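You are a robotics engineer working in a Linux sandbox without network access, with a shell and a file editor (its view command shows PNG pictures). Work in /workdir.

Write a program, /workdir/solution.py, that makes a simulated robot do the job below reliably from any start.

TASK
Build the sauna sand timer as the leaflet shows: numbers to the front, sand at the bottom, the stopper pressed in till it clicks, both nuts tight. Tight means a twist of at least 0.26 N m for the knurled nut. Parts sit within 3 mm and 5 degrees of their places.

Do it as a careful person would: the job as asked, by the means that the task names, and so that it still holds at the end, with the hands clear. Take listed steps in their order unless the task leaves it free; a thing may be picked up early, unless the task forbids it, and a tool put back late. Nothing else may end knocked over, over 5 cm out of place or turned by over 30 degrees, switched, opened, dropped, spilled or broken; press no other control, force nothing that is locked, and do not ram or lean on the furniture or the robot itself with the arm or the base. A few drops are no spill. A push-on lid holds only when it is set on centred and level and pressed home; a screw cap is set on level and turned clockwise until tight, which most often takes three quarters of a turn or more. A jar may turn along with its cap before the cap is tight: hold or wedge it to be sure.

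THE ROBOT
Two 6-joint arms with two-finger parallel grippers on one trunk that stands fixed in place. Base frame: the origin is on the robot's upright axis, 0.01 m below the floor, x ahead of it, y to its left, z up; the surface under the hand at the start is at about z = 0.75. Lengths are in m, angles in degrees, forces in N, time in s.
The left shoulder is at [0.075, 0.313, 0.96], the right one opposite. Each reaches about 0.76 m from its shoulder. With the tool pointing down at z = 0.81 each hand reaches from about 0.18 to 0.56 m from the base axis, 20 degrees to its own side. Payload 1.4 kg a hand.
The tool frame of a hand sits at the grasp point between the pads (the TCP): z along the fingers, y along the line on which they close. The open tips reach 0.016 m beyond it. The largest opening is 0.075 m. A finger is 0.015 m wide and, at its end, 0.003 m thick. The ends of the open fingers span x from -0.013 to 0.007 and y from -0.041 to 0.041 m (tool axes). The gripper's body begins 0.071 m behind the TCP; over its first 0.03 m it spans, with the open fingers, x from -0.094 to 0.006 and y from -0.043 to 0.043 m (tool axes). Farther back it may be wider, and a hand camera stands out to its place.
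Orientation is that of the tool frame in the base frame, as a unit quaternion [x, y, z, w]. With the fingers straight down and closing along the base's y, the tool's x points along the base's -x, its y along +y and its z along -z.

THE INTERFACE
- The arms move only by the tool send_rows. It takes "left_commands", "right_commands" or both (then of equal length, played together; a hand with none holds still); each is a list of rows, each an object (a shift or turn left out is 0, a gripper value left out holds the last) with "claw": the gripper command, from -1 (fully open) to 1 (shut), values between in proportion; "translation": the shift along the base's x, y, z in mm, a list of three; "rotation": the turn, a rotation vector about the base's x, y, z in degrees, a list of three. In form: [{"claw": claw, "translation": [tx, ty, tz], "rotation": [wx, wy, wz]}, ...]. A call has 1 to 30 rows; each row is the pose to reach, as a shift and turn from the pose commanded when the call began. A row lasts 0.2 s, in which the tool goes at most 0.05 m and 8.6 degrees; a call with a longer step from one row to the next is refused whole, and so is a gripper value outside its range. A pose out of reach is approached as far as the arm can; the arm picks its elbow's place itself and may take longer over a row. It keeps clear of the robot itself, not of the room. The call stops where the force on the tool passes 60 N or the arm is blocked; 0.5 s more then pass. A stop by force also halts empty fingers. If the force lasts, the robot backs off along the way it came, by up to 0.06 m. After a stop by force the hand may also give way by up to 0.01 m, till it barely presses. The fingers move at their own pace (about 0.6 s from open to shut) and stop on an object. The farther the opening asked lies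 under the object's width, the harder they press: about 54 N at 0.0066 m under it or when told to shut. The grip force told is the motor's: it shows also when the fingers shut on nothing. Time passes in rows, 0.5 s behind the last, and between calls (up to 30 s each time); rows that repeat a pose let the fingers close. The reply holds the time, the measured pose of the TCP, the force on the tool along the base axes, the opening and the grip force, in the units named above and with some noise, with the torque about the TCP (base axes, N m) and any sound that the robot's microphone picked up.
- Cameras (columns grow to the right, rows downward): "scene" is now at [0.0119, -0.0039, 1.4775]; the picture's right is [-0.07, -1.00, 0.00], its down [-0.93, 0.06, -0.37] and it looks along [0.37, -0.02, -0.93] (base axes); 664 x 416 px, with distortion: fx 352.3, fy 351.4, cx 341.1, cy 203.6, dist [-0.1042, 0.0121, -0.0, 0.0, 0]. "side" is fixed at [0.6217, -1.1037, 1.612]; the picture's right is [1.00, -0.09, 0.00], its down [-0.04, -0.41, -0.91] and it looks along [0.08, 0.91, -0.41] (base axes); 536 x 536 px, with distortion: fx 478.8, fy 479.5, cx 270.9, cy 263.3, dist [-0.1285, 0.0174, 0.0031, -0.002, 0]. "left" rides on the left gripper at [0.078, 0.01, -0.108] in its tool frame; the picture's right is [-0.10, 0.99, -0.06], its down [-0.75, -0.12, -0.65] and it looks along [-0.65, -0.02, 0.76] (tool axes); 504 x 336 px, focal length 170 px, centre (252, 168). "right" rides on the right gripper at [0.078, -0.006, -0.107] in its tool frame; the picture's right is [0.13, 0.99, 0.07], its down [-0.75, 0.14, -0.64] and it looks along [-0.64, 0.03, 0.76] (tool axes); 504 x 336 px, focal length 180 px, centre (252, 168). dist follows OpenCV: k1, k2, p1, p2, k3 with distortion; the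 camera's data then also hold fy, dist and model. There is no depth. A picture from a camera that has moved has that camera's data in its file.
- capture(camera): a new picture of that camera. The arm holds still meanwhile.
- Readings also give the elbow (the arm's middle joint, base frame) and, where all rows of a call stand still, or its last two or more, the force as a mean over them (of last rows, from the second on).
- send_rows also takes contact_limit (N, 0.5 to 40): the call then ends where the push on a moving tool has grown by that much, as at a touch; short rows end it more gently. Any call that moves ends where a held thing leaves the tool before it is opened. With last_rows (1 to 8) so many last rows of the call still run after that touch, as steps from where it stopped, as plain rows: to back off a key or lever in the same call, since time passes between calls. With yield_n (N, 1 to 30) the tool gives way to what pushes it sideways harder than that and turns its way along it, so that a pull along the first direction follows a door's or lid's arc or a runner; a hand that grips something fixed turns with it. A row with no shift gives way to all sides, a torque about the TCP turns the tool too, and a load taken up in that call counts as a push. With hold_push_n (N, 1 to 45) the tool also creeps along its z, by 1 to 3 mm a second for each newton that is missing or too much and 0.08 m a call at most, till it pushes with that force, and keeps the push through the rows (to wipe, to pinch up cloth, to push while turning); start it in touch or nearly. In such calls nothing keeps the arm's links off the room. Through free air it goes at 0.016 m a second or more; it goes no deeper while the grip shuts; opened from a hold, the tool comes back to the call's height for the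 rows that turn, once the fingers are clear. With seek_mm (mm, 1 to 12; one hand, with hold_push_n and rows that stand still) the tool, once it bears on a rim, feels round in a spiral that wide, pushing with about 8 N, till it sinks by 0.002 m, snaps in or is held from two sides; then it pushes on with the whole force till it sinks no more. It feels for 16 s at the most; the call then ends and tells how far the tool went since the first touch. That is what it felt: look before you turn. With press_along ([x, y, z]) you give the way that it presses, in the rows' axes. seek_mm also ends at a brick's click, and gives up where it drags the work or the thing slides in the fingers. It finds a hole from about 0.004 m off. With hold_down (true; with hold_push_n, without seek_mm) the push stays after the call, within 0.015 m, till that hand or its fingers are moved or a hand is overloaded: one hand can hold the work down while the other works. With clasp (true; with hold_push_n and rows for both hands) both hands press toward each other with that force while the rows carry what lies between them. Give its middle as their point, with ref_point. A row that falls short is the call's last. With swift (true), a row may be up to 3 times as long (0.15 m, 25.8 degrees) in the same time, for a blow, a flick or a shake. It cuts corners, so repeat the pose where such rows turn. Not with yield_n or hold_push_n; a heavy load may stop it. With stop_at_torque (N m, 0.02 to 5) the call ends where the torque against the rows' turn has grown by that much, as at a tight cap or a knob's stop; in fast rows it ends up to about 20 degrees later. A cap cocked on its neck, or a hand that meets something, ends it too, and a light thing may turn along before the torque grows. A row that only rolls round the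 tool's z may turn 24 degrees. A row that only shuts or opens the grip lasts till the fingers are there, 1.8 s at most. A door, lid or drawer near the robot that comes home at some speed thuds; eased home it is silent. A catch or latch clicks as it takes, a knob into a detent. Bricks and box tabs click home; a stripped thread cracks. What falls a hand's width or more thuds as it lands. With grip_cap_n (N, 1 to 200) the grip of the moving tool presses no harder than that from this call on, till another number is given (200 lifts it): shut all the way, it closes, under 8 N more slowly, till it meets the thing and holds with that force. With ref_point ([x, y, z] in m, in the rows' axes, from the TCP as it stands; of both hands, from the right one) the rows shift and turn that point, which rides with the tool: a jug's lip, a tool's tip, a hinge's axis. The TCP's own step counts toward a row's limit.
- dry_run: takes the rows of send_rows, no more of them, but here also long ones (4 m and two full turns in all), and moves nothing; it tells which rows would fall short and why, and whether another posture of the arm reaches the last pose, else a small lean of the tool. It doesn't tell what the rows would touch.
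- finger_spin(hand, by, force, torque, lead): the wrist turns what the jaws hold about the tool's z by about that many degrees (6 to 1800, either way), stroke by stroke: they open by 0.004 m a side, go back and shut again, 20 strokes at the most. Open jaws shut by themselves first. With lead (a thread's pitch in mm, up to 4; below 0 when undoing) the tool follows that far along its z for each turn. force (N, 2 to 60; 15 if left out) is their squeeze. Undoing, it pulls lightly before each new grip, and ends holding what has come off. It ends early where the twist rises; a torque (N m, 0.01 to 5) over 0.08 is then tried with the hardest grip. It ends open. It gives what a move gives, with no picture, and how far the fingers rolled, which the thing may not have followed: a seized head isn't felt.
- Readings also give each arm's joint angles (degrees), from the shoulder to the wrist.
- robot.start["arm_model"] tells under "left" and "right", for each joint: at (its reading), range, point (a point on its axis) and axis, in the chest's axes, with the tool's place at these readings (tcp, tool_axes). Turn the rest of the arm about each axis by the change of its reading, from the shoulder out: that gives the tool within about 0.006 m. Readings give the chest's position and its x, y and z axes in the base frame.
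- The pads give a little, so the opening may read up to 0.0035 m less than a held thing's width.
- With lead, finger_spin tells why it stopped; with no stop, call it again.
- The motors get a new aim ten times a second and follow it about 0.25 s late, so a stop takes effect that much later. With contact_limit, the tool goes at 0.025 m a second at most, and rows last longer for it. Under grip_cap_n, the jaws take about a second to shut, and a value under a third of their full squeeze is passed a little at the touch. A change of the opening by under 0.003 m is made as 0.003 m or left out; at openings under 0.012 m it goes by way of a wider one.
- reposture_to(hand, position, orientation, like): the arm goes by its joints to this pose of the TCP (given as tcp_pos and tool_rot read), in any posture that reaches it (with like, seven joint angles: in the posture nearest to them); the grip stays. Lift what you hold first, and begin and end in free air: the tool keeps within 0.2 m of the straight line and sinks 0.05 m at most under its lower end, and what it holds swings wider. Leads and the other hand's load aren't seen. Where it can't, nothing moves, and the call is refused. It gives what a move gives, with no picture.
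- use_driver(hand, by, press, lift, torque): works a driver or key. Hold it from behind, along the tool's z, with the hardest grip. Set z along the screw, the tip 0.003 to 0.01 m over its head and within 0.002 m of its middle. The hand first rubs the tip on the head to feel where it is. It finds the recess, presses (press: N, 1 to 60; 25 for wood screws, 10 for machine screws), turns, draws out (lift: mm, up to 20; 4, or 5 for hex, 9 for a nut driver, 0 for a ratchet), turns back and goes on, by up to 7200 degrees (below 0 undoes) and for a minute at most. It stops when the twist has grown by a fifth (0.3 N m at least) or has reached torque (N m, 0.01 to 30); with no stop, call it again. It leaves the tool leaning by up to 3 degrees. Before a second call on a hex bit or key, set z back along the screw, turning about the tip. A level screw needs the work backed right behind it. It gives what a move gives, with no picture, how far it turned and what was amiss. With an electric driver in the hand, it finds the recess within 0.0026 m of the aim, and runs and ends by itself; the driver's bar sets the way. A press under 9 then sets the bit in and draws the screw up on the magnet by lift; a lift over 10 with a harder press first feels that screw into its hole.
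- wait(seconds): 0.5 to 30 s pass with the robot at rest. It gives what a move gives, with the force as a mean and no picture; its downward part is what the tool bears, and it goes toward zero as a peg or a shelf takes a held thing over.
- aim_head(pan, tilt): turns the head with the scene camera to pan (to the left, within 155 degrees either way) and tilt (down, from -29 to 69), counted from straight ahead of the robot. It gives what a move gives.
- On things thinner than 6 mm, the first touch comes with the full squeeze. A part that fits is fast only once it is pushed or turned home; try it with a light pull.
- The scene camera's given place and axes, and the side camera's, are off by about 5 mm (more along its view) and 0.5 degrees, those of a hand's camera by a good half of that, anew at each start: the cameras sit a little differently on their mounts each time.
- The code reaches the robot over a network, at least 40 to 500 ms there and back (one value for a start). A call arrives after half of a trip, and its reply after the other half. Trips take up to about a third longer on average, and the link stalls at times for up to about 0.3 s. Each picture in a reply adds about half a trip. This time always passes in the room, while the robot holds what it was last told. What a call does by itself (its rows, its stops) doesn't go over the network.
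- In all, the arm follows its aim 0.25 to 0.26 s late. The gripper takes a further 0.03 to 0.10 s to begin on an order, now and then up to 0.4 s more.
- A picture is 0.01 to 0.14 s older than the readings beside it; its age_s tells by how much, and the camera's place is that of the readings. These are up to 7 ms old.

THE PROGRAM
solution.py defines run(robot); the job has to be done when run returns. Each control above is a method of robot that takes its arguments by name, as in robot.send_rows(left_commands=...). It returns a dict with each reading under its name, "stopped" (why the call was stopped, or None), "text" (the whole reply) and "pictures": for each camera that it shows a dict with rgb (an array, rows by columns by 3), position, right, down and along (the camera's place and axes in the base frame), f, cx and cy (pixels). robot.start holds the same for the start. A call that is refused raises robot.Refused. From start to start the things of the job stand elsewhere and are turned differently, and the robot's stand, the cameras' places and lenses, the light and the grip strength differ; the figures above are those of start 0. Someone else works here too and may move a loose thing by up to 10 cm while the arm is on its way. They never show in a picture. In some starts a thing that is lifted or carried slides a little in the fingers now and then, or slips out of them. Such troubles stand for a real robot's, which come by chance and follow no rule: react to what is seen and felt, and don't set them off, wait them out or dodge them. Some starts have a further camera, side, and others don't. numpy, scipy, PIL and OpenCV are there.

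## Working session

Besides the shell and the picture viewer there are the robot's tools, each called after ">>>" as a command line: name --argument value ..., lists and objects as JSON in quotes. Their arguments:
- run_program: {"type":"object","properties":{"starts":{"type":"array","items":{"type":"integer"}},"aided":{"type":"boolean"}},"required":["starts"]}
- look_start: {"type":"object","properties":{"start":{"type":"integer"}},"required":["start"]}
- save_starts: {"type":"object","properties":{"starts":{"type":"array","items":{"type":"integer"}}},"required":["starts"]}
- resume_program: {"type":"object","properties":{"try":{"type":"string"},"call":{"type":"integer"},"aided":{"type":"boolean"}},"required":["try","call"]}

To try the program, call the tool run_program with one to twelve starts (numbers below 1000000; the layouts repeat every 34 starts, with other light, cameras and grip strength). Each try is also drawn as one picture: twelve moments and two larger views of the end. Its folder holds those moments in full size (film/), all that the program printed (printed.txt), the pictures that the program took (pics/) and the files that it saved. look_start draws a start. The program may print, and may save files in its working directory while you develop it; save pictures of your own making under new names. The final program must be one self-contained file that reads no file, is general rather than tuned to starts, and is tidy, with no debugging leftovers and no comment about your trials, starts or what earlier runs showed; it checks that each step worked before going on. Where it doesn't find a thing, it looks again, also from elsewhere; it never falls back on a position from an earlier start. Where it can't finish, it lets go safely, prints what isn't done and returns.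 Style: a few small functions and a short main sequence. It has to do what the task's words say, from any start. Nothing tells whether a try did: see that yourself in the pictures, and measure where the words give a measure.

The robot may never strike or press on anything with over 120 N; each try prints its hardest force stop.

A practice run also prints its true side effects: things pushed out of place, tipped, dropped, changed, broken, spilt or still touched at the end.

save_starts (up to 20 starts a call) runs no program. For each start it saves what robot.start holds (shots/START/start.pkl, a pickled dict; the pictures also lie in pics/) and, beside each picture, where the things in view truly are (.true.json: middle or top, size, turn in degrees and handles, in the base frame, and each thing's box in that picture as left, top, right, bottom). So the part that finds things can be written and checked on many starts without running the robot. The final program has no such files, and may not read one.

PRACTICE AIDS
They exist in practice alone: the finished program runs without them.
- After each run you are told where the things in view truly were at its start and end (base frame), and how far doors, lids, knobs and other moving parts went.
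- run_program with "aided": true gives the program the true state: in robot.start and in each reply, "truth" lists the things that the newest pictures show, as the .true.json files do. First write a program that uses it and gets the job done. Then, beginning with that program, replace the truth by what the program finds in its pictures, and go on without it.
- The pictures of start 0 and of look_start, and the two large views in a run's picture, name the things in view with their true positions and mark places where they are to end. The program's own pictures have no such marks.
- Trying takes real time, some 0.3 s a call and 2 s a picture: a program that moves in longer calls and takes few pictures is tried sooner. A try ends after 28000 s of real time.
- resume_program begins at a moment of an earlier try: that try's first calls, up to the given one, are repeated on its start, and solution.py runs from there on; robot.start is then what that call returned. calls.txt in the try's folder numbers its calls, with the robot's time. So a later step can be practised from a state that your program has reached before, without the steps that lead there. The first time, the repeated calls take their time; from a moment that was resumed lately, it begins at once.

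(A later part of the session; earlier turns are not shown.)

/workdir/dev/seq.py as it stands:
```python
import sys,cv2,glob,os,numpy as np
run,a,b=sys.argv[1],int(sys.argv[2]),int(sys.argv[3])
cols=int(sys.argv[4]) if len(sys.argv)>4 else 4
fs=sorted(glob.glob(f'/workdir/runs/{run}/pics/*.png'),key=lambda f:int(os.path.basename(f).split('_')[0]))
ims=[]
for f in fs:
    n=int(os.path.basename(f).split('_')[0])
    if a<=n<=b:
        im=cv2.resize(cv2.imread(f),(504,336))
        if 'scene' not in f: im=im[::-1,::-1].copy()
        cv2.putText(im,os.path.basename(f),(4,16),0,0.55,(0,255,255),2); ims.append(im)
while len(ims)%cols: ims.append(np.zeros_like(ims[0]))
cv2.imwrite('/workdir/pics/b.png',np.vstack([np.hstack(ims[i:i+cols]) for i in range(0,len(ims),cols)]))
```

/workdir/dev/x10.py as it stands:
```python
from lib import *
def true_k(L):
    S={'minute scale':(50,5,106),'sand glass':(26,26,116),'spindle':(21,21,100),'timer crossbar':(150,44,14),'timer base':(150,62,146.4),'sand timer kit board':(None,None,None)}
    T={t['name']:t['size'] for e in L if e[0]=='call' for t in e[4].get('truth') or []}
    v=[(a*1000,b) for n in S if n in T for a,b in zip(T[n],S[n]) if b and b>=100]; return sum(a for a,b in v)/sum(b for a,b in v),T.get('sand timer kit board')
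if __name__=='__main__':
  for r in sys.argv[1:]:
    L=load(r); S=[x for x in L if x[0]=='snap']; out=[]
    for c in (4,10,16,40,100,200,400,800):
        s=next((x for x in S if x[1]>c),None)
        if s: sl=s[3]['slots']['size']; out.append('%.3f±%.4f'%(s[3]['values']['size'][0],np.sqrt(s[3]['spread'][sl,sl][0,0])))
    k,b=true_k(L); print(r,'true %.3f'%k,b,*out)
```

View /workdir/pics/b312.png

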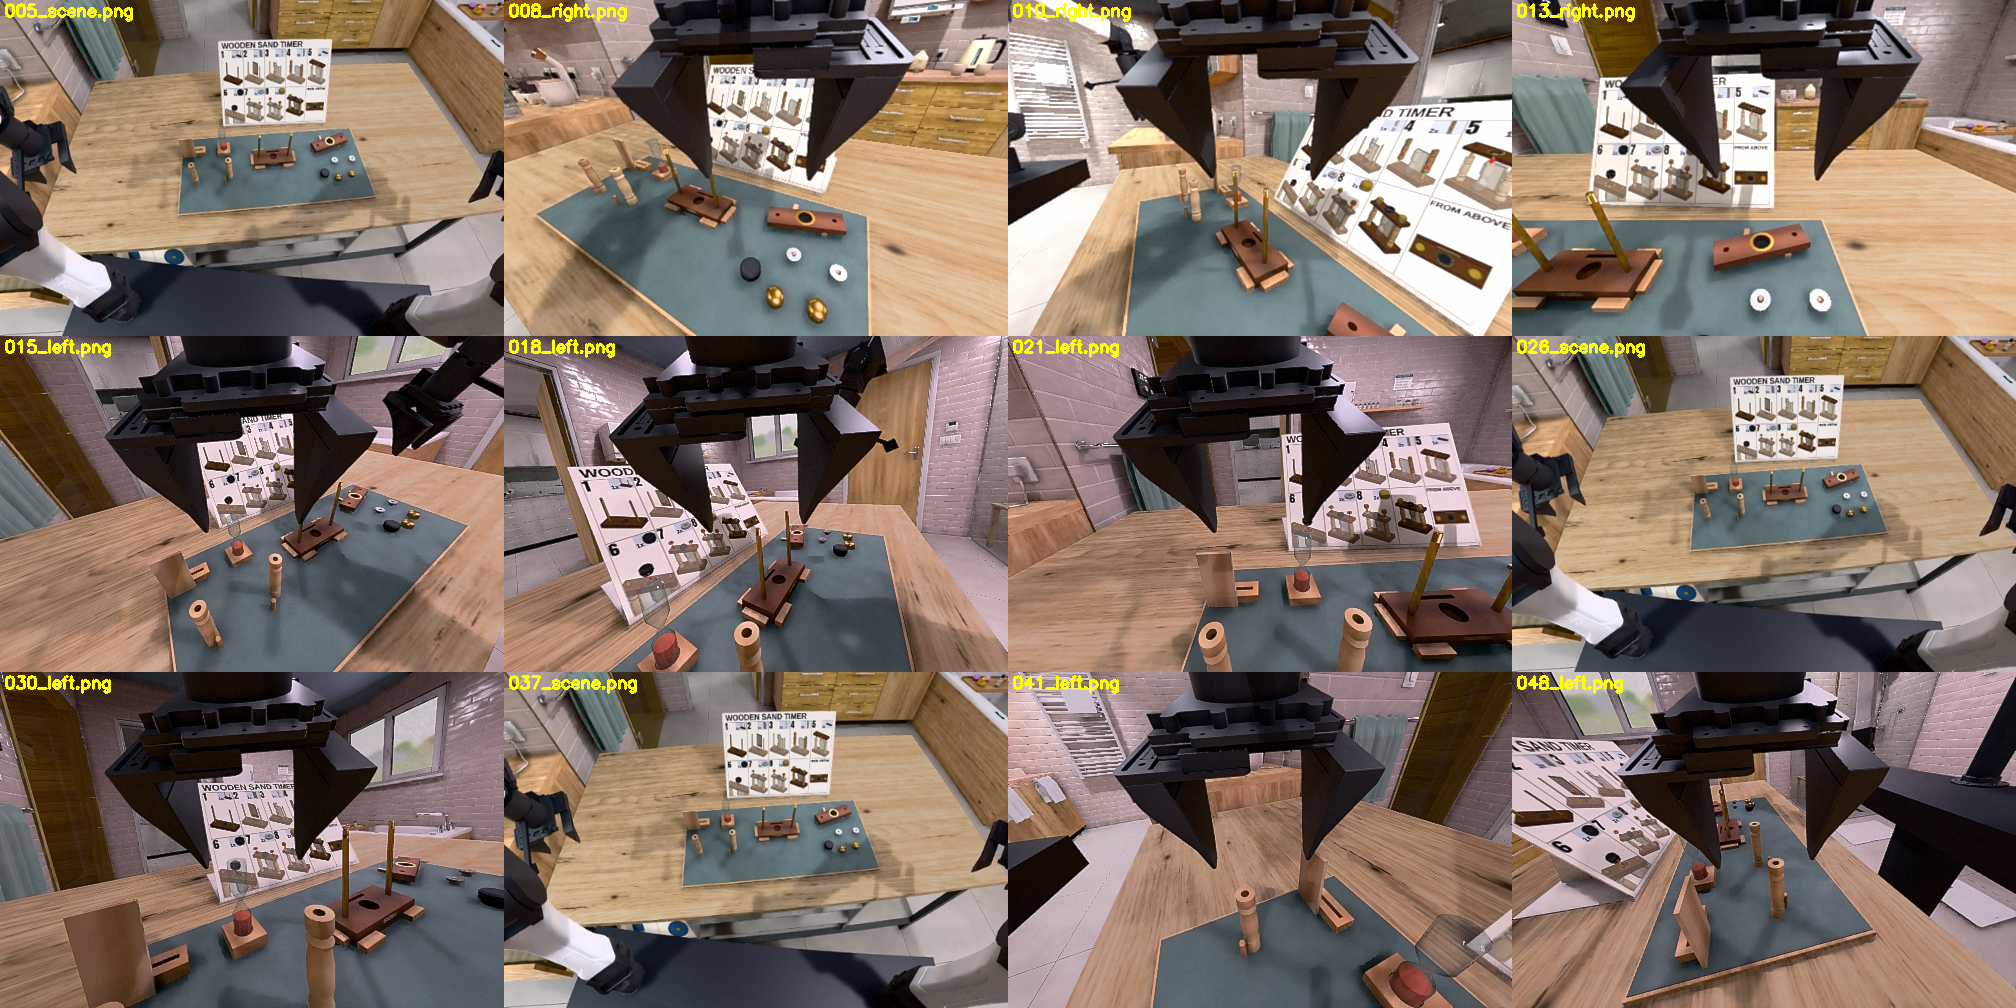

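View /workdir/runs/077_start314/film.png

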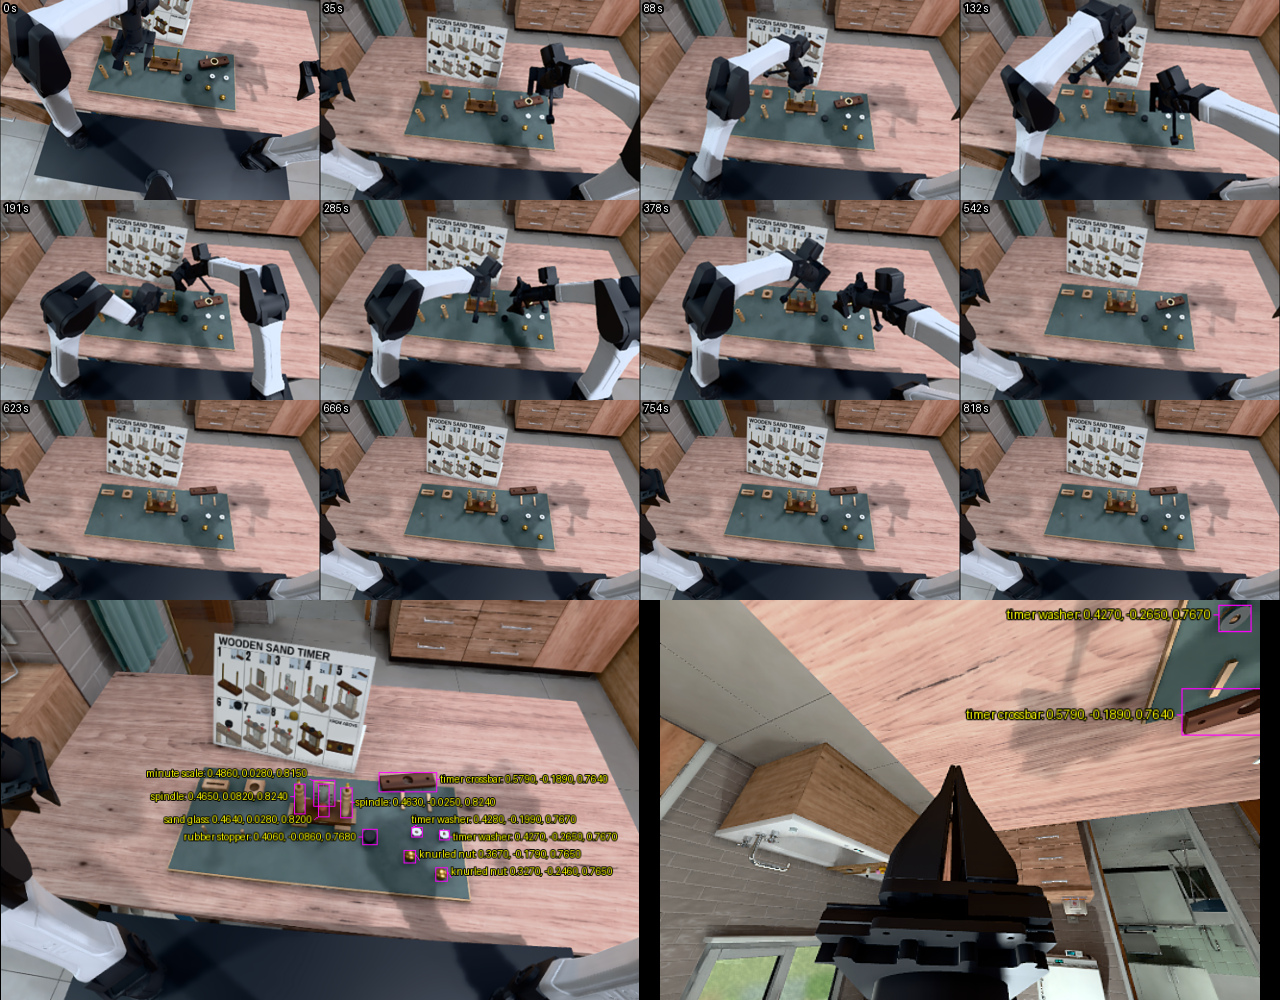

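View /workdir/runs/077_start320/film.png

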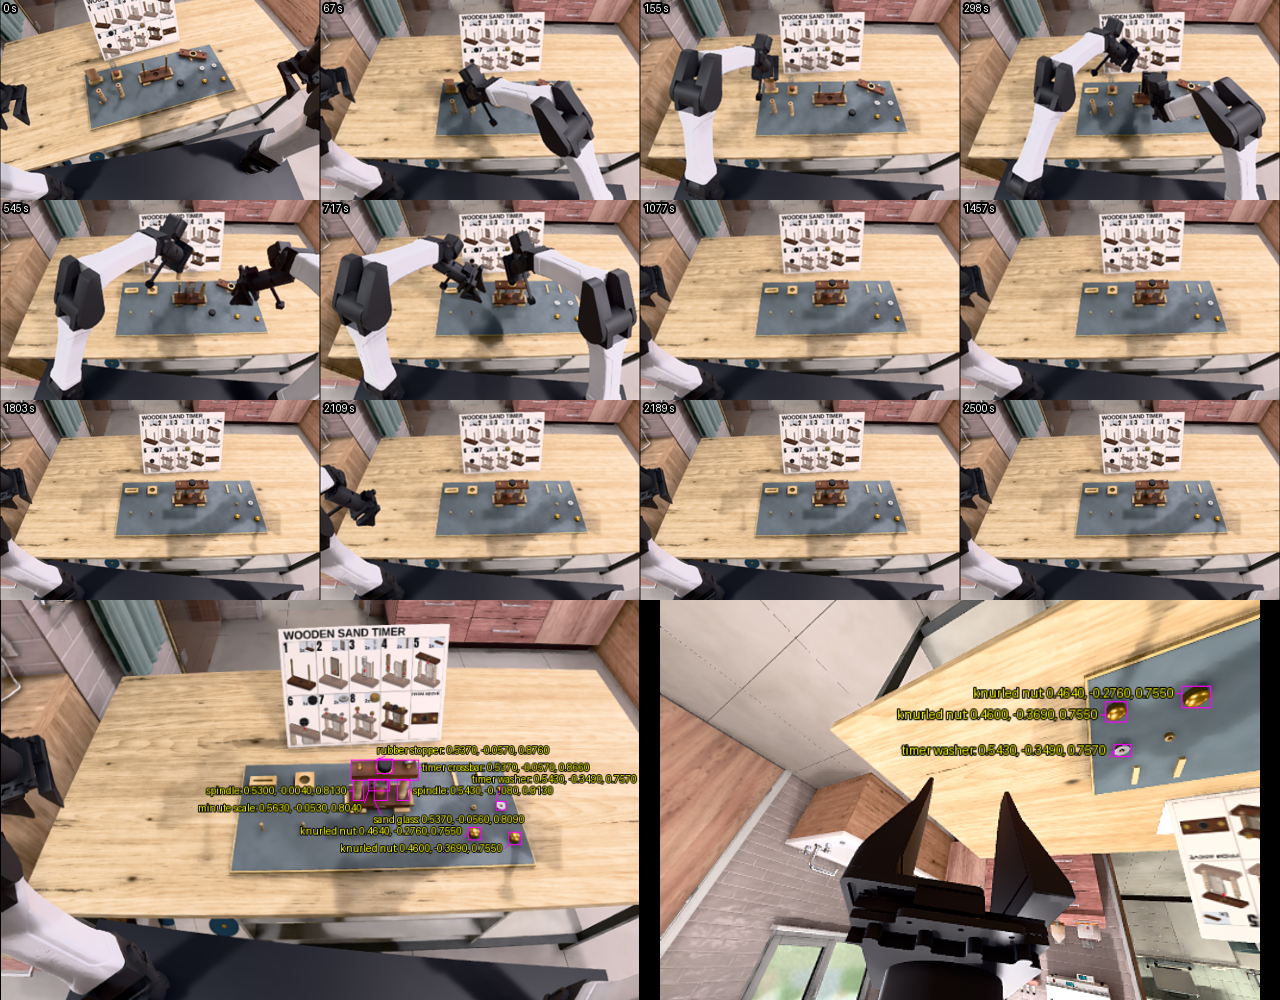

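```bash
cd /workdir/dev; python seq.py 077_start320 462 495 4; cp ../pics/b.png ../pics/b320.png; python seq.py 077_start314 294 346 4; cp ../pics/b.png ../pics/b314.png; sed -n 395,440p ../runs/077_start320/calls.txt | tr '\n' ';'; echo; sed -n 262,345p /workdir/solution.py; sed -n 346,376p /workdir/solution.py; cat t_replay.py
```

```text
395 741.2 s send_rows;396 746.2 s send_rows;397 747.7 s send_rows;398 751.7 s send_rows;399 756.7 s send_rows;400 758.1 s send_rows;401 759.2 s wait;402 759.4 s capture;403 762.5 s send_rows;404 764.2 s send_rows;405 765.8 s send_rows;406 767.4 s send_rows;407 769.1 s send_rows;408 770.7 s send_rows;409 772.3 s send_rows;410 774.8 s send_rows;411 777.2 s send_rows;412 782.0 s send_rows;413 783.1 s wait;414 783.2 s capture;415 785.4 s send_rows;416 789.1 s send_rows;417 790.2 s wait;418 790.4 s capture;419 793.5 s send_rows;420 794.7 s wait;421 794.8 s capture;422 798.0 s send_rows;423 800.2 s send_rows;424 802.8 s send_rows;425 804.0 s wait;426 804.1 s capture;427 809.4 s send_rows;428 814.8 s send_rows;429 817.3 s send_rows;430 820.1 s send_rows;431 821.2 s wait;432 821.4 s capture;433 821.5 s capture;434 825.2 s send_rows;435 826.3 s wait;436 826.5 s capture;437 826.7 s capture;438 830.1 s send_rows;439 831.3 s send_rows;440 832.4 s send_rows;


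# ---------------------------------------------------------------- the kit and the hands
# Sizes in mm for a kit of size 1. Each thing's frame sits in the middle of its foot;
# on the board and the base, x runs to the robot's right and y away from it.

RODS = ((-56, -3), (56, -3))
SEAT, SLOT = (0, -3), (0, 20.2)
BASE_TOP, ROD_TOP, PEG_TOP, BOARD_THICKNESS = 20, 146.4, 30, 12
JIG, GLASS_HOLDER, SCALE_HOLDER = (0, 33.5), (-190, 90.5), (-300, 90.5)
SPINDLE_PEGS, WASHER_PEGS, RAILS = ((-290, -50), (-190, -50)), ((240, 0), (310, 0)), ((210, 97), (280, 97))


def mirrored(half):
    """A whole profile from its lower half."""
    return half + [(r, 2 * half[-1][1] - z) for r, z in half[-2::-1]]


def board_shape():
    board = Shape(3).outline(oblong(711.4, 311.4, 0))
    for side in (1, -1):
        board.box(12, 46, 0, 8.7, (side * 81.7, JIG[1]))
        for row in (1, -1):
            board.box(40, 12, 0, 8.7, (side * 55, JIG[1] + row * 37.7))
    for spindle_peg, washer_peg, rail in zip(SPINDLE_PEGS, WASHER_PEGS, RAILS):
        board.turned([(3.6, 0), (3.6, PEG_TOP)], spindle_peg, 16).turned([(7, 0), (7, 8)], washer_peg, 16)
        board.box(10, 60, 0, 8, rail)
    return board.box(50, 50, 0, 15.9, GLASS_HOLDER).box(70, 30, 0, 15.8, SCALE_HOLDER)


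def base_shape():
    base = Shape(1.5).box(150, 62, 0, BASE_TOP)
    for rod in RODS:
        base.turned([(3.95, BASE_TOP), (3.95, ROD_TOP - 2.6), (3.1, ROD_TOP)], rod, 24)
    return base.outline(circle(13.55, BASE_TOP, SEAT)).outline(oblong(50.9, 6, BASE_TOP, SLOT))


def scale_shape():
    """The scale, with the lower edge of the label on its front."""
    return Shape(1.5).box(50, 5, 0, 106).edges([(-24, -2.5, 15)], [(24, -2.5, 15)], [(0, -1, 0)] * 2)


def ticks_shape():
    """The middle lines of the ticks that are printed on the scale's front."""
    starts = [(x, -2.5, z) for x in (-22, 14) for z in (24.3, 39.3, 54.3)]
    return Shape(1).edges(starts, np.add(starts, (8, 0, 0)), [(0, -1, 0)] * 2)


def crossbar_shape():
    crossbar = Shape(1.5).box(150, 44, 0, 14).outline(circle(13.9, 14)).outline(circle(19.2, 14))
    crossbar.solids.clear()
    for side in (1, -1):
        crossbar.outline(circle(4.6, 14, (side * 56, 0)))
        for length, width, at in ((62, 44, (side * 44, 0)), (28, 8, (0, side * 18))):
            crossbar.solid(np.vstack([oblong(length, width, z, at) for z in (0, 14)]))
    return crossbar


def finger_shape(side):
    finger, mirror = Shape(), np.array([1, side, 1])
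    for line in ([(7.3, 0, 14), (7.3, 1.7, 12.6), (7.1, 6.3, -12.2), (7.9, 12.5, -29.2), (7.8, 20.6, -48.2)],
                 [(10.3, 20, -54.2), (12.6, 18.8, -60.2)],
                 [(-4.6, 0, 15.8), (-18.6, 0, -0.2), (-31.6, 0, -21.2), (-39.9, 0, -34.2)]):
        finger.edges(line[:-1] * mirror, line[1:] * mirror, [(1, 0, 0), (1, 0, 0)])
    # The tip, the shank and the heel, each by its corners' x, thickness and z.
    for piece in ([(7.3, 2.7, 15.6), (-4.6, 2.7, 15.8), (-18.6, 0, 0), (7.3, 6.5, -13), (-27, 6.5, -13)],
                  [(7.3, 6, -11), (-25, 6, -11), (8, 21, -50), (11, 20, -71), (-75, 24, -71)],
                  [(-45, 14, -38), (-98, 22, -62), (-98, 22, -74), (-45, 24, -74)]):
        finger.solid(np.vstack([piece * mirror, piece * np.array([1, 0, 1])]))
    return finger


def palm_shape():
    palm = Shape(4).box(102, 96, -101, -71, (-44, 0))
    return palm.hull(np.vstack([circle(34, z, (-44, 0), 8) for z in (-100, -200)]))


def camera_shape():
    return Shape(3).box(32, 46, -135, -100, (88, 0)).box(100, 30, -145, -115, (40, 0))


def leaflet_shape():
    """The room in which the leaflet may stand behind the board."""
    return Shape(8).hull([(x, y, z) for x in (-300, 300) for y, z in ((195, 0), (265, 255), (300, 255), (300, 0))])


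SPINDLE = Shape(1.5).turned(mirrored([(10.5, 0), (10.5, 11.8), (8.15, 16.2), (10.44, 21), (8.66, 27.3),
                                      (10.41, 40), (10.5, 50)])).outline(circle(4.4, 100))
WASHER = Shape(1.2).turned([(12, 0), (12, 4.3)]).outline(circle(4.4, 4.3))
NUT = Shape(1.2).turned([(13, 0), (13, 13), (11.4, 15.4), (5.5, 18)])
KIT = {
    "mat": Shape(3).outline(oblong(711.4, 311.4, 0)),
    "board": board_shape(),
    "base": base_shape(),
    "scale": scale_shape(),
    "ticks": ticks_shape(),
    "glass": Shape(1.5).turned([(12.3, 1.5), (12.3, 36.3)])
                       .turned(mirrored([(13, 0), (13, 40.2), (6.7, 52), (2.9, 58)]), opaque=False),
    "spindle 1": SPINDLE, "spindle 2": SPINDLE,
    "crossbar": crossbar_shape(),
    "stopper": Shape(1.5).turned([(12.6, 0), (13.3, 7), (17, 7), (17, 19.8), (13.8, 23)]),
    "washer 1": WASHER, "washer 2": WASHER,
    "nut 1": NUT, "nut 2": NUT,
}
BELONGS_TO = {"mat": "board", "ticks": "scale"}
PINCH, FINGERTIP = pose((0, 0, 0.008)), pose((0.007, 0, 0.014))
FINGER = {side: finger_shape(side) for side in (1, -1)}
FINGERS = {f"{hand} finger {side}": (hand, side) for hand in HANDS for side in (1, -1)}
FINGER_CLOUD = np.vstack([finger.cloud for finger in FINGER.values()])
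PALM, CAMERA, LEAFLET = palm_shape(), camera_shape(), leaflet_shape()
CHEST = Shape(8).box(40, 800, 860, 960, (140, 0))
SHAPES = {**KIT, **{name: FINGER[side] for name, (_, side) in FINGERS.items()}, "left": PALM, "right": PALM}


# ---------------------------------------------------------------- pictures
# t_replay.py "RUNS" [code] : replays readings and pictures; error of the predicted grasp point against the picture alone
from lib import *
from x10 import true_k
import lib
lib.say=lambda *a: a[0]=='STRAYED' and a[2]>a[1]+.06 and print(*a)
for f in sys.argv[2:]: exec(open(f).read() if f.endswith('.py') else f,vars(lib))
np.set_printoptions(precision=2,suppress=True,linewidth=200)
names=['board','base']; ALL=[]
def q(m,p): fo,e=np.sum([edge_lengths(m,[p],n) for n in names],0); return fo/e if e>100 else np.nan
class Fake:
    Refused=KeyError
    def __init__(s,L): s.c=iter([e for e in L if e[0]=='call']); s.start=next(s.c)[4]
    def __getattr__(s,n): return lambda **k: setattr(s,'e',next(s.c)) or s.e[4]
def ks(m,k): return '%+.1f±%.1f'%(100*(m.size-k),100*np.sqrt(m.spread[0,0]))
for r in sys.argv[1].split():
    L=load(r); rig=Rig(Fake(L)); rig.drive=rig.travel=lambda *a,**k: rig.call(rig.robot.send_rows); survey(rig); m=rig.model; rows=[]; lastq={}; n=0; k0=true_k(L)[0]; K=[ks(m,k0)]
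    for e in L[[id(x) for x in L].index(id(rig.robot.e))+1:]:
        if e[0]=='snap': rec=e[3]; tag=e[2] if e[2] not in('send','pic') else locals().get('tag',''); continue
        if 'mount nut' in tag or n>int(os.environ.get('N',80)): break
        if e[2]!='capture':
            for h in HANDS: m.read(h,tpose(e[4],h),e[4][h+'_gripper_width'])
            continue
        h=e[3]['camera']; p=Picture(h,e[4]['pictures'][h]); m.backlash=copy.deepcopy(rec['backlash']); n+=1
        for k in PARTS: m.put(k,rec['values'][k],np.zeros(6),rec['parents'][k])
        if 'insert' in tag: m.loosen('base',NUDGED/2)
        b=m.copy(); lib.align(m,p,PARTS)
        if n in(4,10,20,40,80): K.append(ks(m,k0))
        if h in HANDS:
            t=m.copy(); t.spread*=0; t.loosen(h+' play',JOINT_PLAY*5); t.fit([p],names)
            if h in lastq and q(t,p)>0: rows.append((np.linalg.norm(m.joints[h]-lastq[h])/DEG,np.linalg.norm((t.where(h,'board')-b.where(h,'board'))[:3,3])/MM,q(b,p),q(m,p)))
            lastq[h]=m.joints[h]
    a=np.array(rows); ALL.append(a); near=a[:,0]<12
    print(r,*K,'| near',np.percentile(a[near,1],[50,90,100]),'far',np.percentile(a[~near,1],[50,90,100]),'after',np.nanpercentile(a[:,3],[0,50]),flush=True)
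```

View /workdir/pics/b320.png

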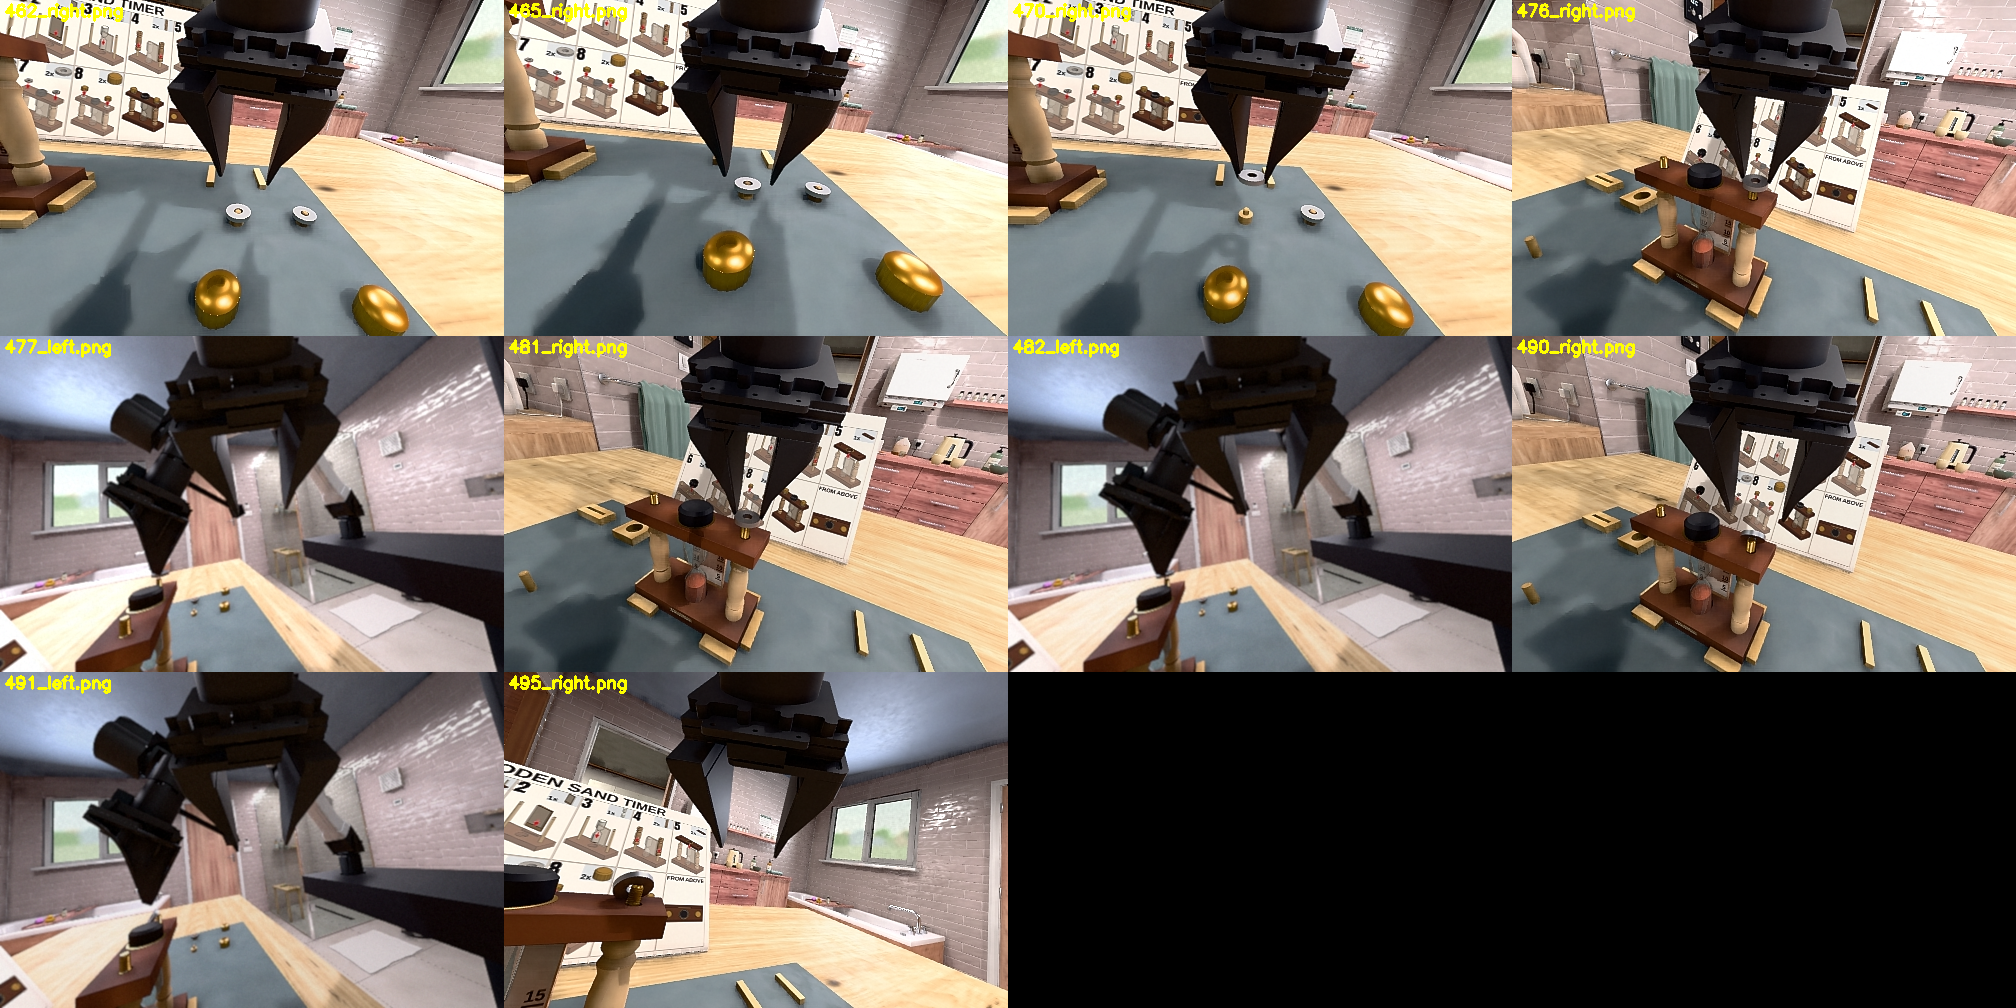

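View /workdir/pics/b314.png

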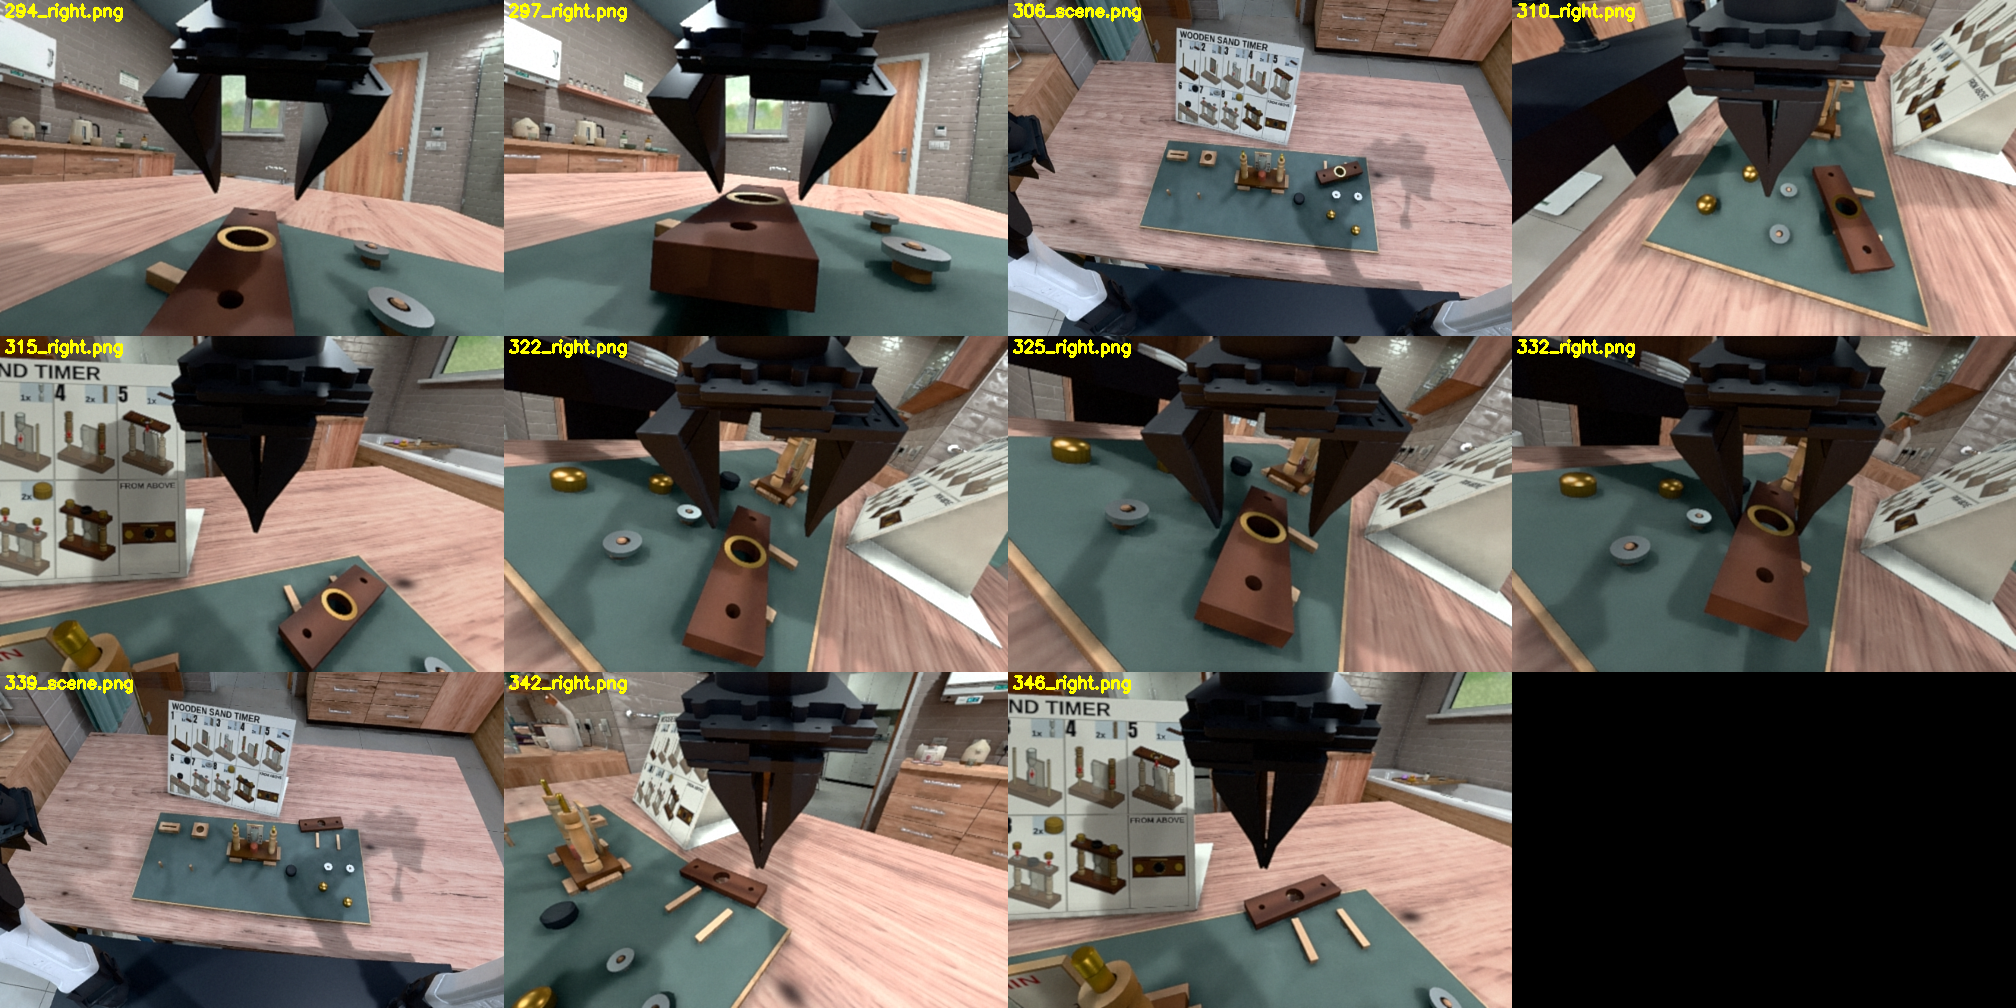

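```bash
cd /workdir; sed -n 1012,1160p solution.py; sed -n 1216,1354p solution.py; cat dev/ed.py
```

```text
SAG = 0.006
PLAYS = (0.016, 0.008, 0.024)


def ease(model, hand, T):
    """From 0 at the edge of the arm's reach to 1 well inside it; below 0 out of reach."""
    joints, spare = model.joints_for(hand, T)
    slack = np.minimum(joints - JOINT_LOW, JOINT_HIGH - joints) - np.array([4, 4, 4, 4, 15, 4]) * DEG
    return min(1.0, (spare - 0.006) / 0.04, slack.min() / (12 * DEG))


def trust(model, hand, T):
    """1 for a pose unlike those at which things went wrong, and about half as much for each that it is like."""
    steps = [to_step(inverse(bad) @ T) / doubt(40, 40, 20, 20) for bad in model.mishaps[hand]]
    return np.prod([1 - 0.5 * np.exp(-0.5 * step @ step) for step in steps])


def hand_pieces(opening):
    return [(PALM, np.eye(4)), (CAMERA, np.eye(4))] + [(FINGER[s], pose((0, s * opening / 2, 0))) for s in (1, -1)]


def bones(model, hand, T):
    """Points along the middle of the forearm and wrist."""
    elbow, forearm_end, wrist = arm_frames(hand, model.joints_for(hand, T)[0])[1][2:5]
    return np.vstack([np.linspace(elbow, forearm_end, 9), np.linspace(forearm_end, wrist, 4)])


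def route(model, hand, T, height, back=0.0):
    """A way through the joints to a pose, that rises to a height, draws back and eases round its corners."""
    def drawn_back(at, distance):
        return pose(distance * unit((arm_root(hand) - carry(at, -WRIST_TO_TCP)) * (1, 1, 0))) @ at

    def joints(at):
        lacking = max(0.0, 0.006 - model.joints_for(hand, at)[1])
        return model.joints_for(hand, drawn_back(at, 1.5 * lacking))[0].clip(JOINT_LOW + 3 * DEG, JOINT_HIGH - 3 * DEG)

    def raised(at):
        rise = max(0, height - at[2, 3])
        return pose((np.clip(OFF_CHEST - at[0, 3], 0, rise / 2), 0, rise)) @ at

    start, path = model.where(hand), []
    up, over = raised(start), raised(T)
    stops = [start, up, drawn_back(up, back), drawn_back(over, back), over, T]
    for leg, (A, B) in enumerate(zip(stops, stops[1:])):
        a, b = joints(A), joints(B)
        length = max(np.linalg.norm((B - A)[:3, 3]) / 0.03, np.abs(b - a).max() / (7 * DEG))
        shares = eased(int(length + 2 * min(1, length) + 0.99))
        path += [a + share * (b - a) if leg == 2 else joints(between(A, B, share)) for share in shares]
    return path or [joints(T)]


class Room:
    """All that a hand could run into, as points."""

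    def __init__(self, model, hand, ignore=()):
        self.model, self.hand, self.floor = model, hand, model.where("board")[2, 3] - 1 * MM
        self.to_board = inverse(model.where("board"))
        names = [n for n in KIT if n in model.values and n not in ignore and model.parents[n] != hand]
        clouds = [carry(model.where(n), KIT[n].cloud * model.size) for n in names]
        self.points = np.vstack([*clouds, carry(model.where("board"), LEAFLET.cloud), CHEST.cloud])
        self.padding, self.tree = np.zeros(len(self.points)), KDTree(self.points)
        if OTHER[hand] not in ignore:
            self.add_hand(model.where(OTHER[hand]), model.opening[OTHER[hand]])

    def add_hand(self, T, opening):
        skin = bones(self.model, OTHER[self.hand], T)[:, None] + np.vstack([np.eye(3), -np.eye(3)]) * ARM_RADIUS
        self.points = np.vstack([self.points, *skin, *(carry(T @ at, s.cloud) for s, at in hand_pieces(opening))])
        self.padding = np.append(self.padding, np.full(len(self.points) - len(self.padding), HANDS_APART))
        self.tree = KDTree(self.points)

    def over_ground(self, points):
        """How far points keep from the board, and from the table round it."""
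        heights, aside = points[:, 2] - self.floor, off_board(self.model, carry(self.to_board, points))
        return np.where(aside > 0, aside.clip(heights, heights + BOARD_THICKNESS * MM * self.model.size), heights).min()

    def gap(self, T, opening, load=None):
        """The room round the hand at this pose, up to 30 mm. A load is a part's name and its pose in the hand."""
        points = carry(inverse(T), self.points)
        distances, nearest = self.tree.query(bones(self.model, self.hand, T), distance_upper_bound=0.12)
        gap = min(0.03, (distances - self.padding.take(nearest, mode="clip")).min() - ARM_RADIUS)
        for shape, at in hand_pieces(opening):
            spare = 0.0 if shape in FINGER.values() else 0.006
            local = points - at[:3, 3]
            near = beyond(shape.bounds, local) - self.padding < gap + spare
            gap = min(gap, self.over_ground(carry(T @ at, shape.corners)) - spare,
                      (shape.gaps(local[near]) - self.padding[near]).min(initial=1) - spare)
        if load:
            local = carry(inverse(load[1]), points) / self.model.size
            gap = min(gap, beyond(KIT[load[0]].bounds, local).min(),
                      self.over_ground(carry(T @ load[1], KIT[load[0]].cloud)))
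        return gap

    def best_opening(self, T, width):
        """The most room that fingers can have which are open round some width, and their opening for it."""
        best = (-1.0, width)
        for opening in np.minimum(np.add(PLAYS, width), FULL_OPENING):
            best = max(best, (self.gap(T, opening), opening))
            if not -0.01 < best[0] < 0.007:
                break
        return best

    def way_to(self, T, load=None):
        """The shortest way to a pose that keeps well clear of everything, or else clearest; None if there is none."""
        model, hand = self.model, self.hand

        def gap(at):
            return self.gap(lifted(at, -SAG), model.opening[hand], load)

        def crowding(path, limit):
            total = 0.0
            for joints in np.linspace([model.joints[hand]] + path[:-1], path, 3, endpoint=False).reshape(-1, 6)[::-1]:
                at = model.hand_at(hand, joints)
                free = gap(at)
                wanted = min(0.022, *(least + 0.3 * np.linalg.norm(at[:3, 3] - end) for end, least in ends))
                total += max(0.0, wanted - free)
                if total >= limit or free < min(0.006, *(least for _, least in ends)):
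                    return np.inf
            return total

        if self.gap(T, model.opening[hand], load) < -0.003:
            return None
        ends, best = [(end[:3, 3], gap(end) - 0.003) for end in (model.where(hand), T)], (np.inf, None)
        for back, height in itertools.product((0, 0.08), self.floor + np.arange(0.05, 0.4, 0.04)):
            path = route(model, hand, T, height, back)
            best = min(best, (crowding(path, best[0]), path), key=score_of)
            if best[0] < 0.003:
                break
        return best[1]


# ---------------------------------------------------------------- moving and looking

EMPTY = 0.0015
TOUCH, RESTING = 2.0, 3.2
STIFFNESS = np.array([80, 78, 80, 14, 10, 10])
FRICTION = np.array([0.22, 0.7, 0.62, 0.7, 0.45, 0.4]) * DEG
SWERVE = np.array([-0.7, -0.3, 0, 0, -1.5, -1.5]) * DEG
# Row by row: the share of a hop's height and of its swerve that is left.
HOP = ((1, 1), (1, 1), (1, 0.55), (0.95, 0.22), (0.7, 0.05), (0.47, 0), (0.3, 0), (0.16, 0), (0.06, 0), (0, 0), (0, 0))
HOP_HEIGHT = 0.012
PARKED = {hand: tool_pose((0.3, 0.53 * SIDE[hand], 1.0), 30 * SIDE[hand] * DEG, 70 * DEG) for hand in HANDS}


def line(A, B, step):
    """Poses from A to B, without A, a step or four degrees apart."""
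    length = max(np.linalg.norm((B - A)[:3, 3]) / step, np.linalg.norm(turn_between(A, B)) / (4 * DEG))
    return [between(A, B, share) for share in np.linspace(0, 1, int(length) + 2)[1:]]



    def send(self, hand, aims, claw=None, **options):
        """Sends poses as rows, with more rows between those that lie too far apart, and then works the fingers."""
        poses = []
        for A, B in zip([self.aim[hand]] + aims, aims):
            count = int(max(np.linalg.norm((B - A)[:3, 3]) / 0.048, np.linalg.norm(turn_between(A, B)) / (8.2 * DEG)))
            poses += [between(A, B, share) for share in np.linspace(0, 1, count + 2)[1:]]
        poses = [pose(T[:3, 3].round(4), T[:3, :3]) for T in poses]
        for first in range(0, len(poses), 20):
            chunk, start = poses[first:first + 20], self.aim[hand]
            rows = [{"translation": ((T - start)[:3, 3] / MM).tolist(),
                     "rotation": (turn_between(start, T) / DEG).tolist()} for T in chunk]
            if claw is not None:
                rows.append({**rows[-1], "claw": claw})
            self.call(self.robot.send_rows, **{hand + "_commands": rows}, **options)
            self.aim[hand] = chunk[-1]
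            if self.reply["stopped"]:
                self.aim[hand] = self.told[hand]
                raise Trouble(self.reply["stopped"])
            if "out of reach" in self.reply["text"]:
                self.stay(hand)
                raise Trouble(f"the {hand} hand fell short")

    def stay(self, hand):
        """Tells a hand to be where it is, so that rows count from a known pose again."""
        self.aim[hand] = self.told[hand]
        self.call(self.robot.reposture_to, hand=hand, position=self.reply[hand + "_tcp_pos"],
                  orientation=self.reply[hand + "_tool_rot"], like=self.reply[hand + "_joint angles"])

    def drive(self, hand, path, **options):
        self.parked.discard(hand)
        self.send(hand, [arm_frames(hand, joints)[0] for joints in path], **options)

    def reaches(self, hand, T, margin=1.5):
        """Whether a pose leaves the arm so many millimetres of its length and so many degrees in each joint."""
        joints, spare = self.model.joints_for(hand, T)
        return spare > margin * MM and np.minimum(joints - JOINT_LOW, JOINT_HIGH - joints).min() > margin * DEG

    def follow(self, hand, poses, **options):
        if not all(self.reaches(hand, T) for T in poses):
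            raise Trouble(f"the {hand} hand can't reach there")
        self.drive(hand, [self.model.joints_for(hand, T)[0] for T in poses], **options)

    def guide(self, hand, poses, push, **options):
        """Leads the hand through poses in spite of its friction, while it presses straight down by some newtons."""
        path = np.array([self.model.joints_for(hand, T)[0] for T in poses])
        path += FRICTION * np.tanh(np.diff(path, axis=0, prepend=path[:1]) / (0.2 * DEG))
        self.follow(hand, [self.model.hand_at(hand, q + push * self.leaning(hand, q, PINCH)) for q in path], **options)

    def command(self, hand):
        """Where the hand would be if it had no friction and touched nothing."""
        return self.model.hand_at(hand, joint_angles(hand, self.aim[hand])[0])

    def slide(self, hand, T, step=0.01):
        self.follow(hand, line(self.command(hand), T, step))

    def rise(self, hand, height):
        """Goes straight up by so much, or as far as the arm reaches. Gives how far short of that it was held."""
        start = self.model.where(hand)
        way = (lifted(start, height * share) for share in eased(3 + int(height / 0.006)))
        way = [start, *itertools.takewhile(lambda T: self.reaches(hand, T, 2.5), way)]
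        self.guide(hand, way, -0.5)
        return (way[-1] - self.model.where(hand))[2, 3]

    def withdraw(self, hand, T, away):
        """Eases the fingertip away from what it touches, each joint doing its share, and then goes to a pose.

        Both start from where the hand is, since friction may have held it far off its command.
        """
        joints = self.model.joints[hand]
        self.drive(hand, joints + np.outer(np.linspace(0, 3, 10), self.leaning(hand, joints, FINGERTIP, away)))
        self.guide(hand, [between(self.model.where(hand), T, share) for share in (0, *eased(6))], 0)

    def nudge(self, hand, shift):
        start, shares = self.command(hand), np.linspace(0, 1, 2 + int(np.sqrt(np.linalg.norm(shift) / (0.7 * MM))))
        self.follow(hand, [pose(shift * np.sin(share * np.pi / 2)) @ start for share in shares[1:]])

    def hop(self, hand, T):
        """Comes down on a pose with each joint from a set side, so that friction stops it by a known amount short."""
        model = self.model
        model.backlash[hand] = np.sign(SWERVE) * BACKLASH
        low, high = (model.joints_for(hand, lifted(T, height))[0] for height in (0, HOP_HEIGHT))
        friction = np.sign(high - low + SWERVE) * FRICTION
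        end = low - friction + self.trim[hand]
        path = [end + height * (high - low) + swerve * (SWERVE + 2.3 * friction) for height, swerve in HOP]
        if model.where(hand)[2, 3] < T[2, 3] + HOP_HEIGHT / 2:
            path.insert(0, model.joints[hand] + (high - low) / 2 + friction)
        self.follow(hand, [model.hand_at(hand, joints) for joints in path])
        model.backlash[hand] = np.sign(SWERVE) * BACKLASH

    def settle(self, hand, tip, goal, within, landing=0.0):
        """Brings a frame that rides with the hand to a pose, and learns how far off the joints stop.

        It also does if the hand comes to rest on something, up to `landing` above that pose.
        """
        model, T, short = self.model, goal @ inverse(tip), 0.0
        for leeway in np.linspace(1, 2.2, 7):
            self.hop(hand, lifted(T, short))
            miss, push = (model.where(hand) @ tip - goal)[:3, 3], self.force(hand)[2]
            short = np.clip(miss[2], short, landing) if push > RESTING else short
            error = model.joints_for(hand, lifted(T, short))[0] - model.joints[hand]
            self.trim[hand] = self.trim[hand] + error * (0.6 if np.any(self.trim[hand]) else 0.9)
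            if np.all(np.abs(miss - short * UP) < within * leeway):
                return
            if np.abs(self.trim[hand]).max() > 3 * DEG or push > 2 * RESTING and miss[2] - short > 3 * MM:
                break
        raise Trouble(f"the {hand} hand is held back")

    def travel(self, hand, T):
        path = Room(self.model, hand).way_to(T, self.load(hand))
        if not path:
            raise Trouble(f"the {hand} hand has no clear way")
        self.trim[hand] = 0
        self.drive(hand, path)

    def park(self, *hands):
        for hand in hands:
            if hand not in self.parked:
                self.travel(hand, PARKED[hand])
                self.parked.add(hand)

    def open(self, hand, opening):
        if abs(opening - self.model.opening[hand]) > 3 * MM:
            self.send(hand, [self.told[hand]], claw=max(-1.0, 1 - 2 * opening / FULL_OPENING))

    def shut(self, hand, squeeze):
        self.send(hand, [self.told[hand]], claw=1.0, grip_cap_n=squeeze)


# ---------------------------------------------------------------- the first look round

# Where on the board the kit keeps each part (mm), and how far from there to look first.
HOMES = {
    "glass": ((*GLASS_HOLDER, 2), 10), "scale": ((*SCALE_HOLDER, 1), 45), "crossbar": ((245, 97, 8), 45),
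    "washer 1": ((*WASHER_PEGS[0], 8), 10), "washer 2": ((*WASHER_PEGS[1], 8), 10),
    "spindle 1": ((*SPINDLE_PEGS[1], 0), 45), "spindle 2": ((*SPINDLE_PEGS[0], 0), 45),
    "stopper": ((140, -40, 0), 80), "nut 1": ((260, -85, 0), 110), "nut 2": ((260, -85, 0), 110),
}

def sub(f,a,b):
    f='/workdir/src/'+[x for x in __import__('os').listdir('/workdir/src') if f in x][0] if '/' not in f else f
    s=open(f).read(); assert s.count(a)==1,(f,s.count(a),a); open(f,'w').write(s.replace(a,b))
def redef(f,start,end,new):
    "replaces from the text `start` up to (not including) the text `end`"
    f='/workdir/src/'+[x for x in __import__('os').listdir('/workdir/src') if f in x][0]
    s=open(f).read(); assert s.count(start)==1,(f,s.count(start),start); i=s.index(start); j=s.index(end,i+1) if end else len(s); open(f,'w').write(s[:i]+new+s[j:])
```

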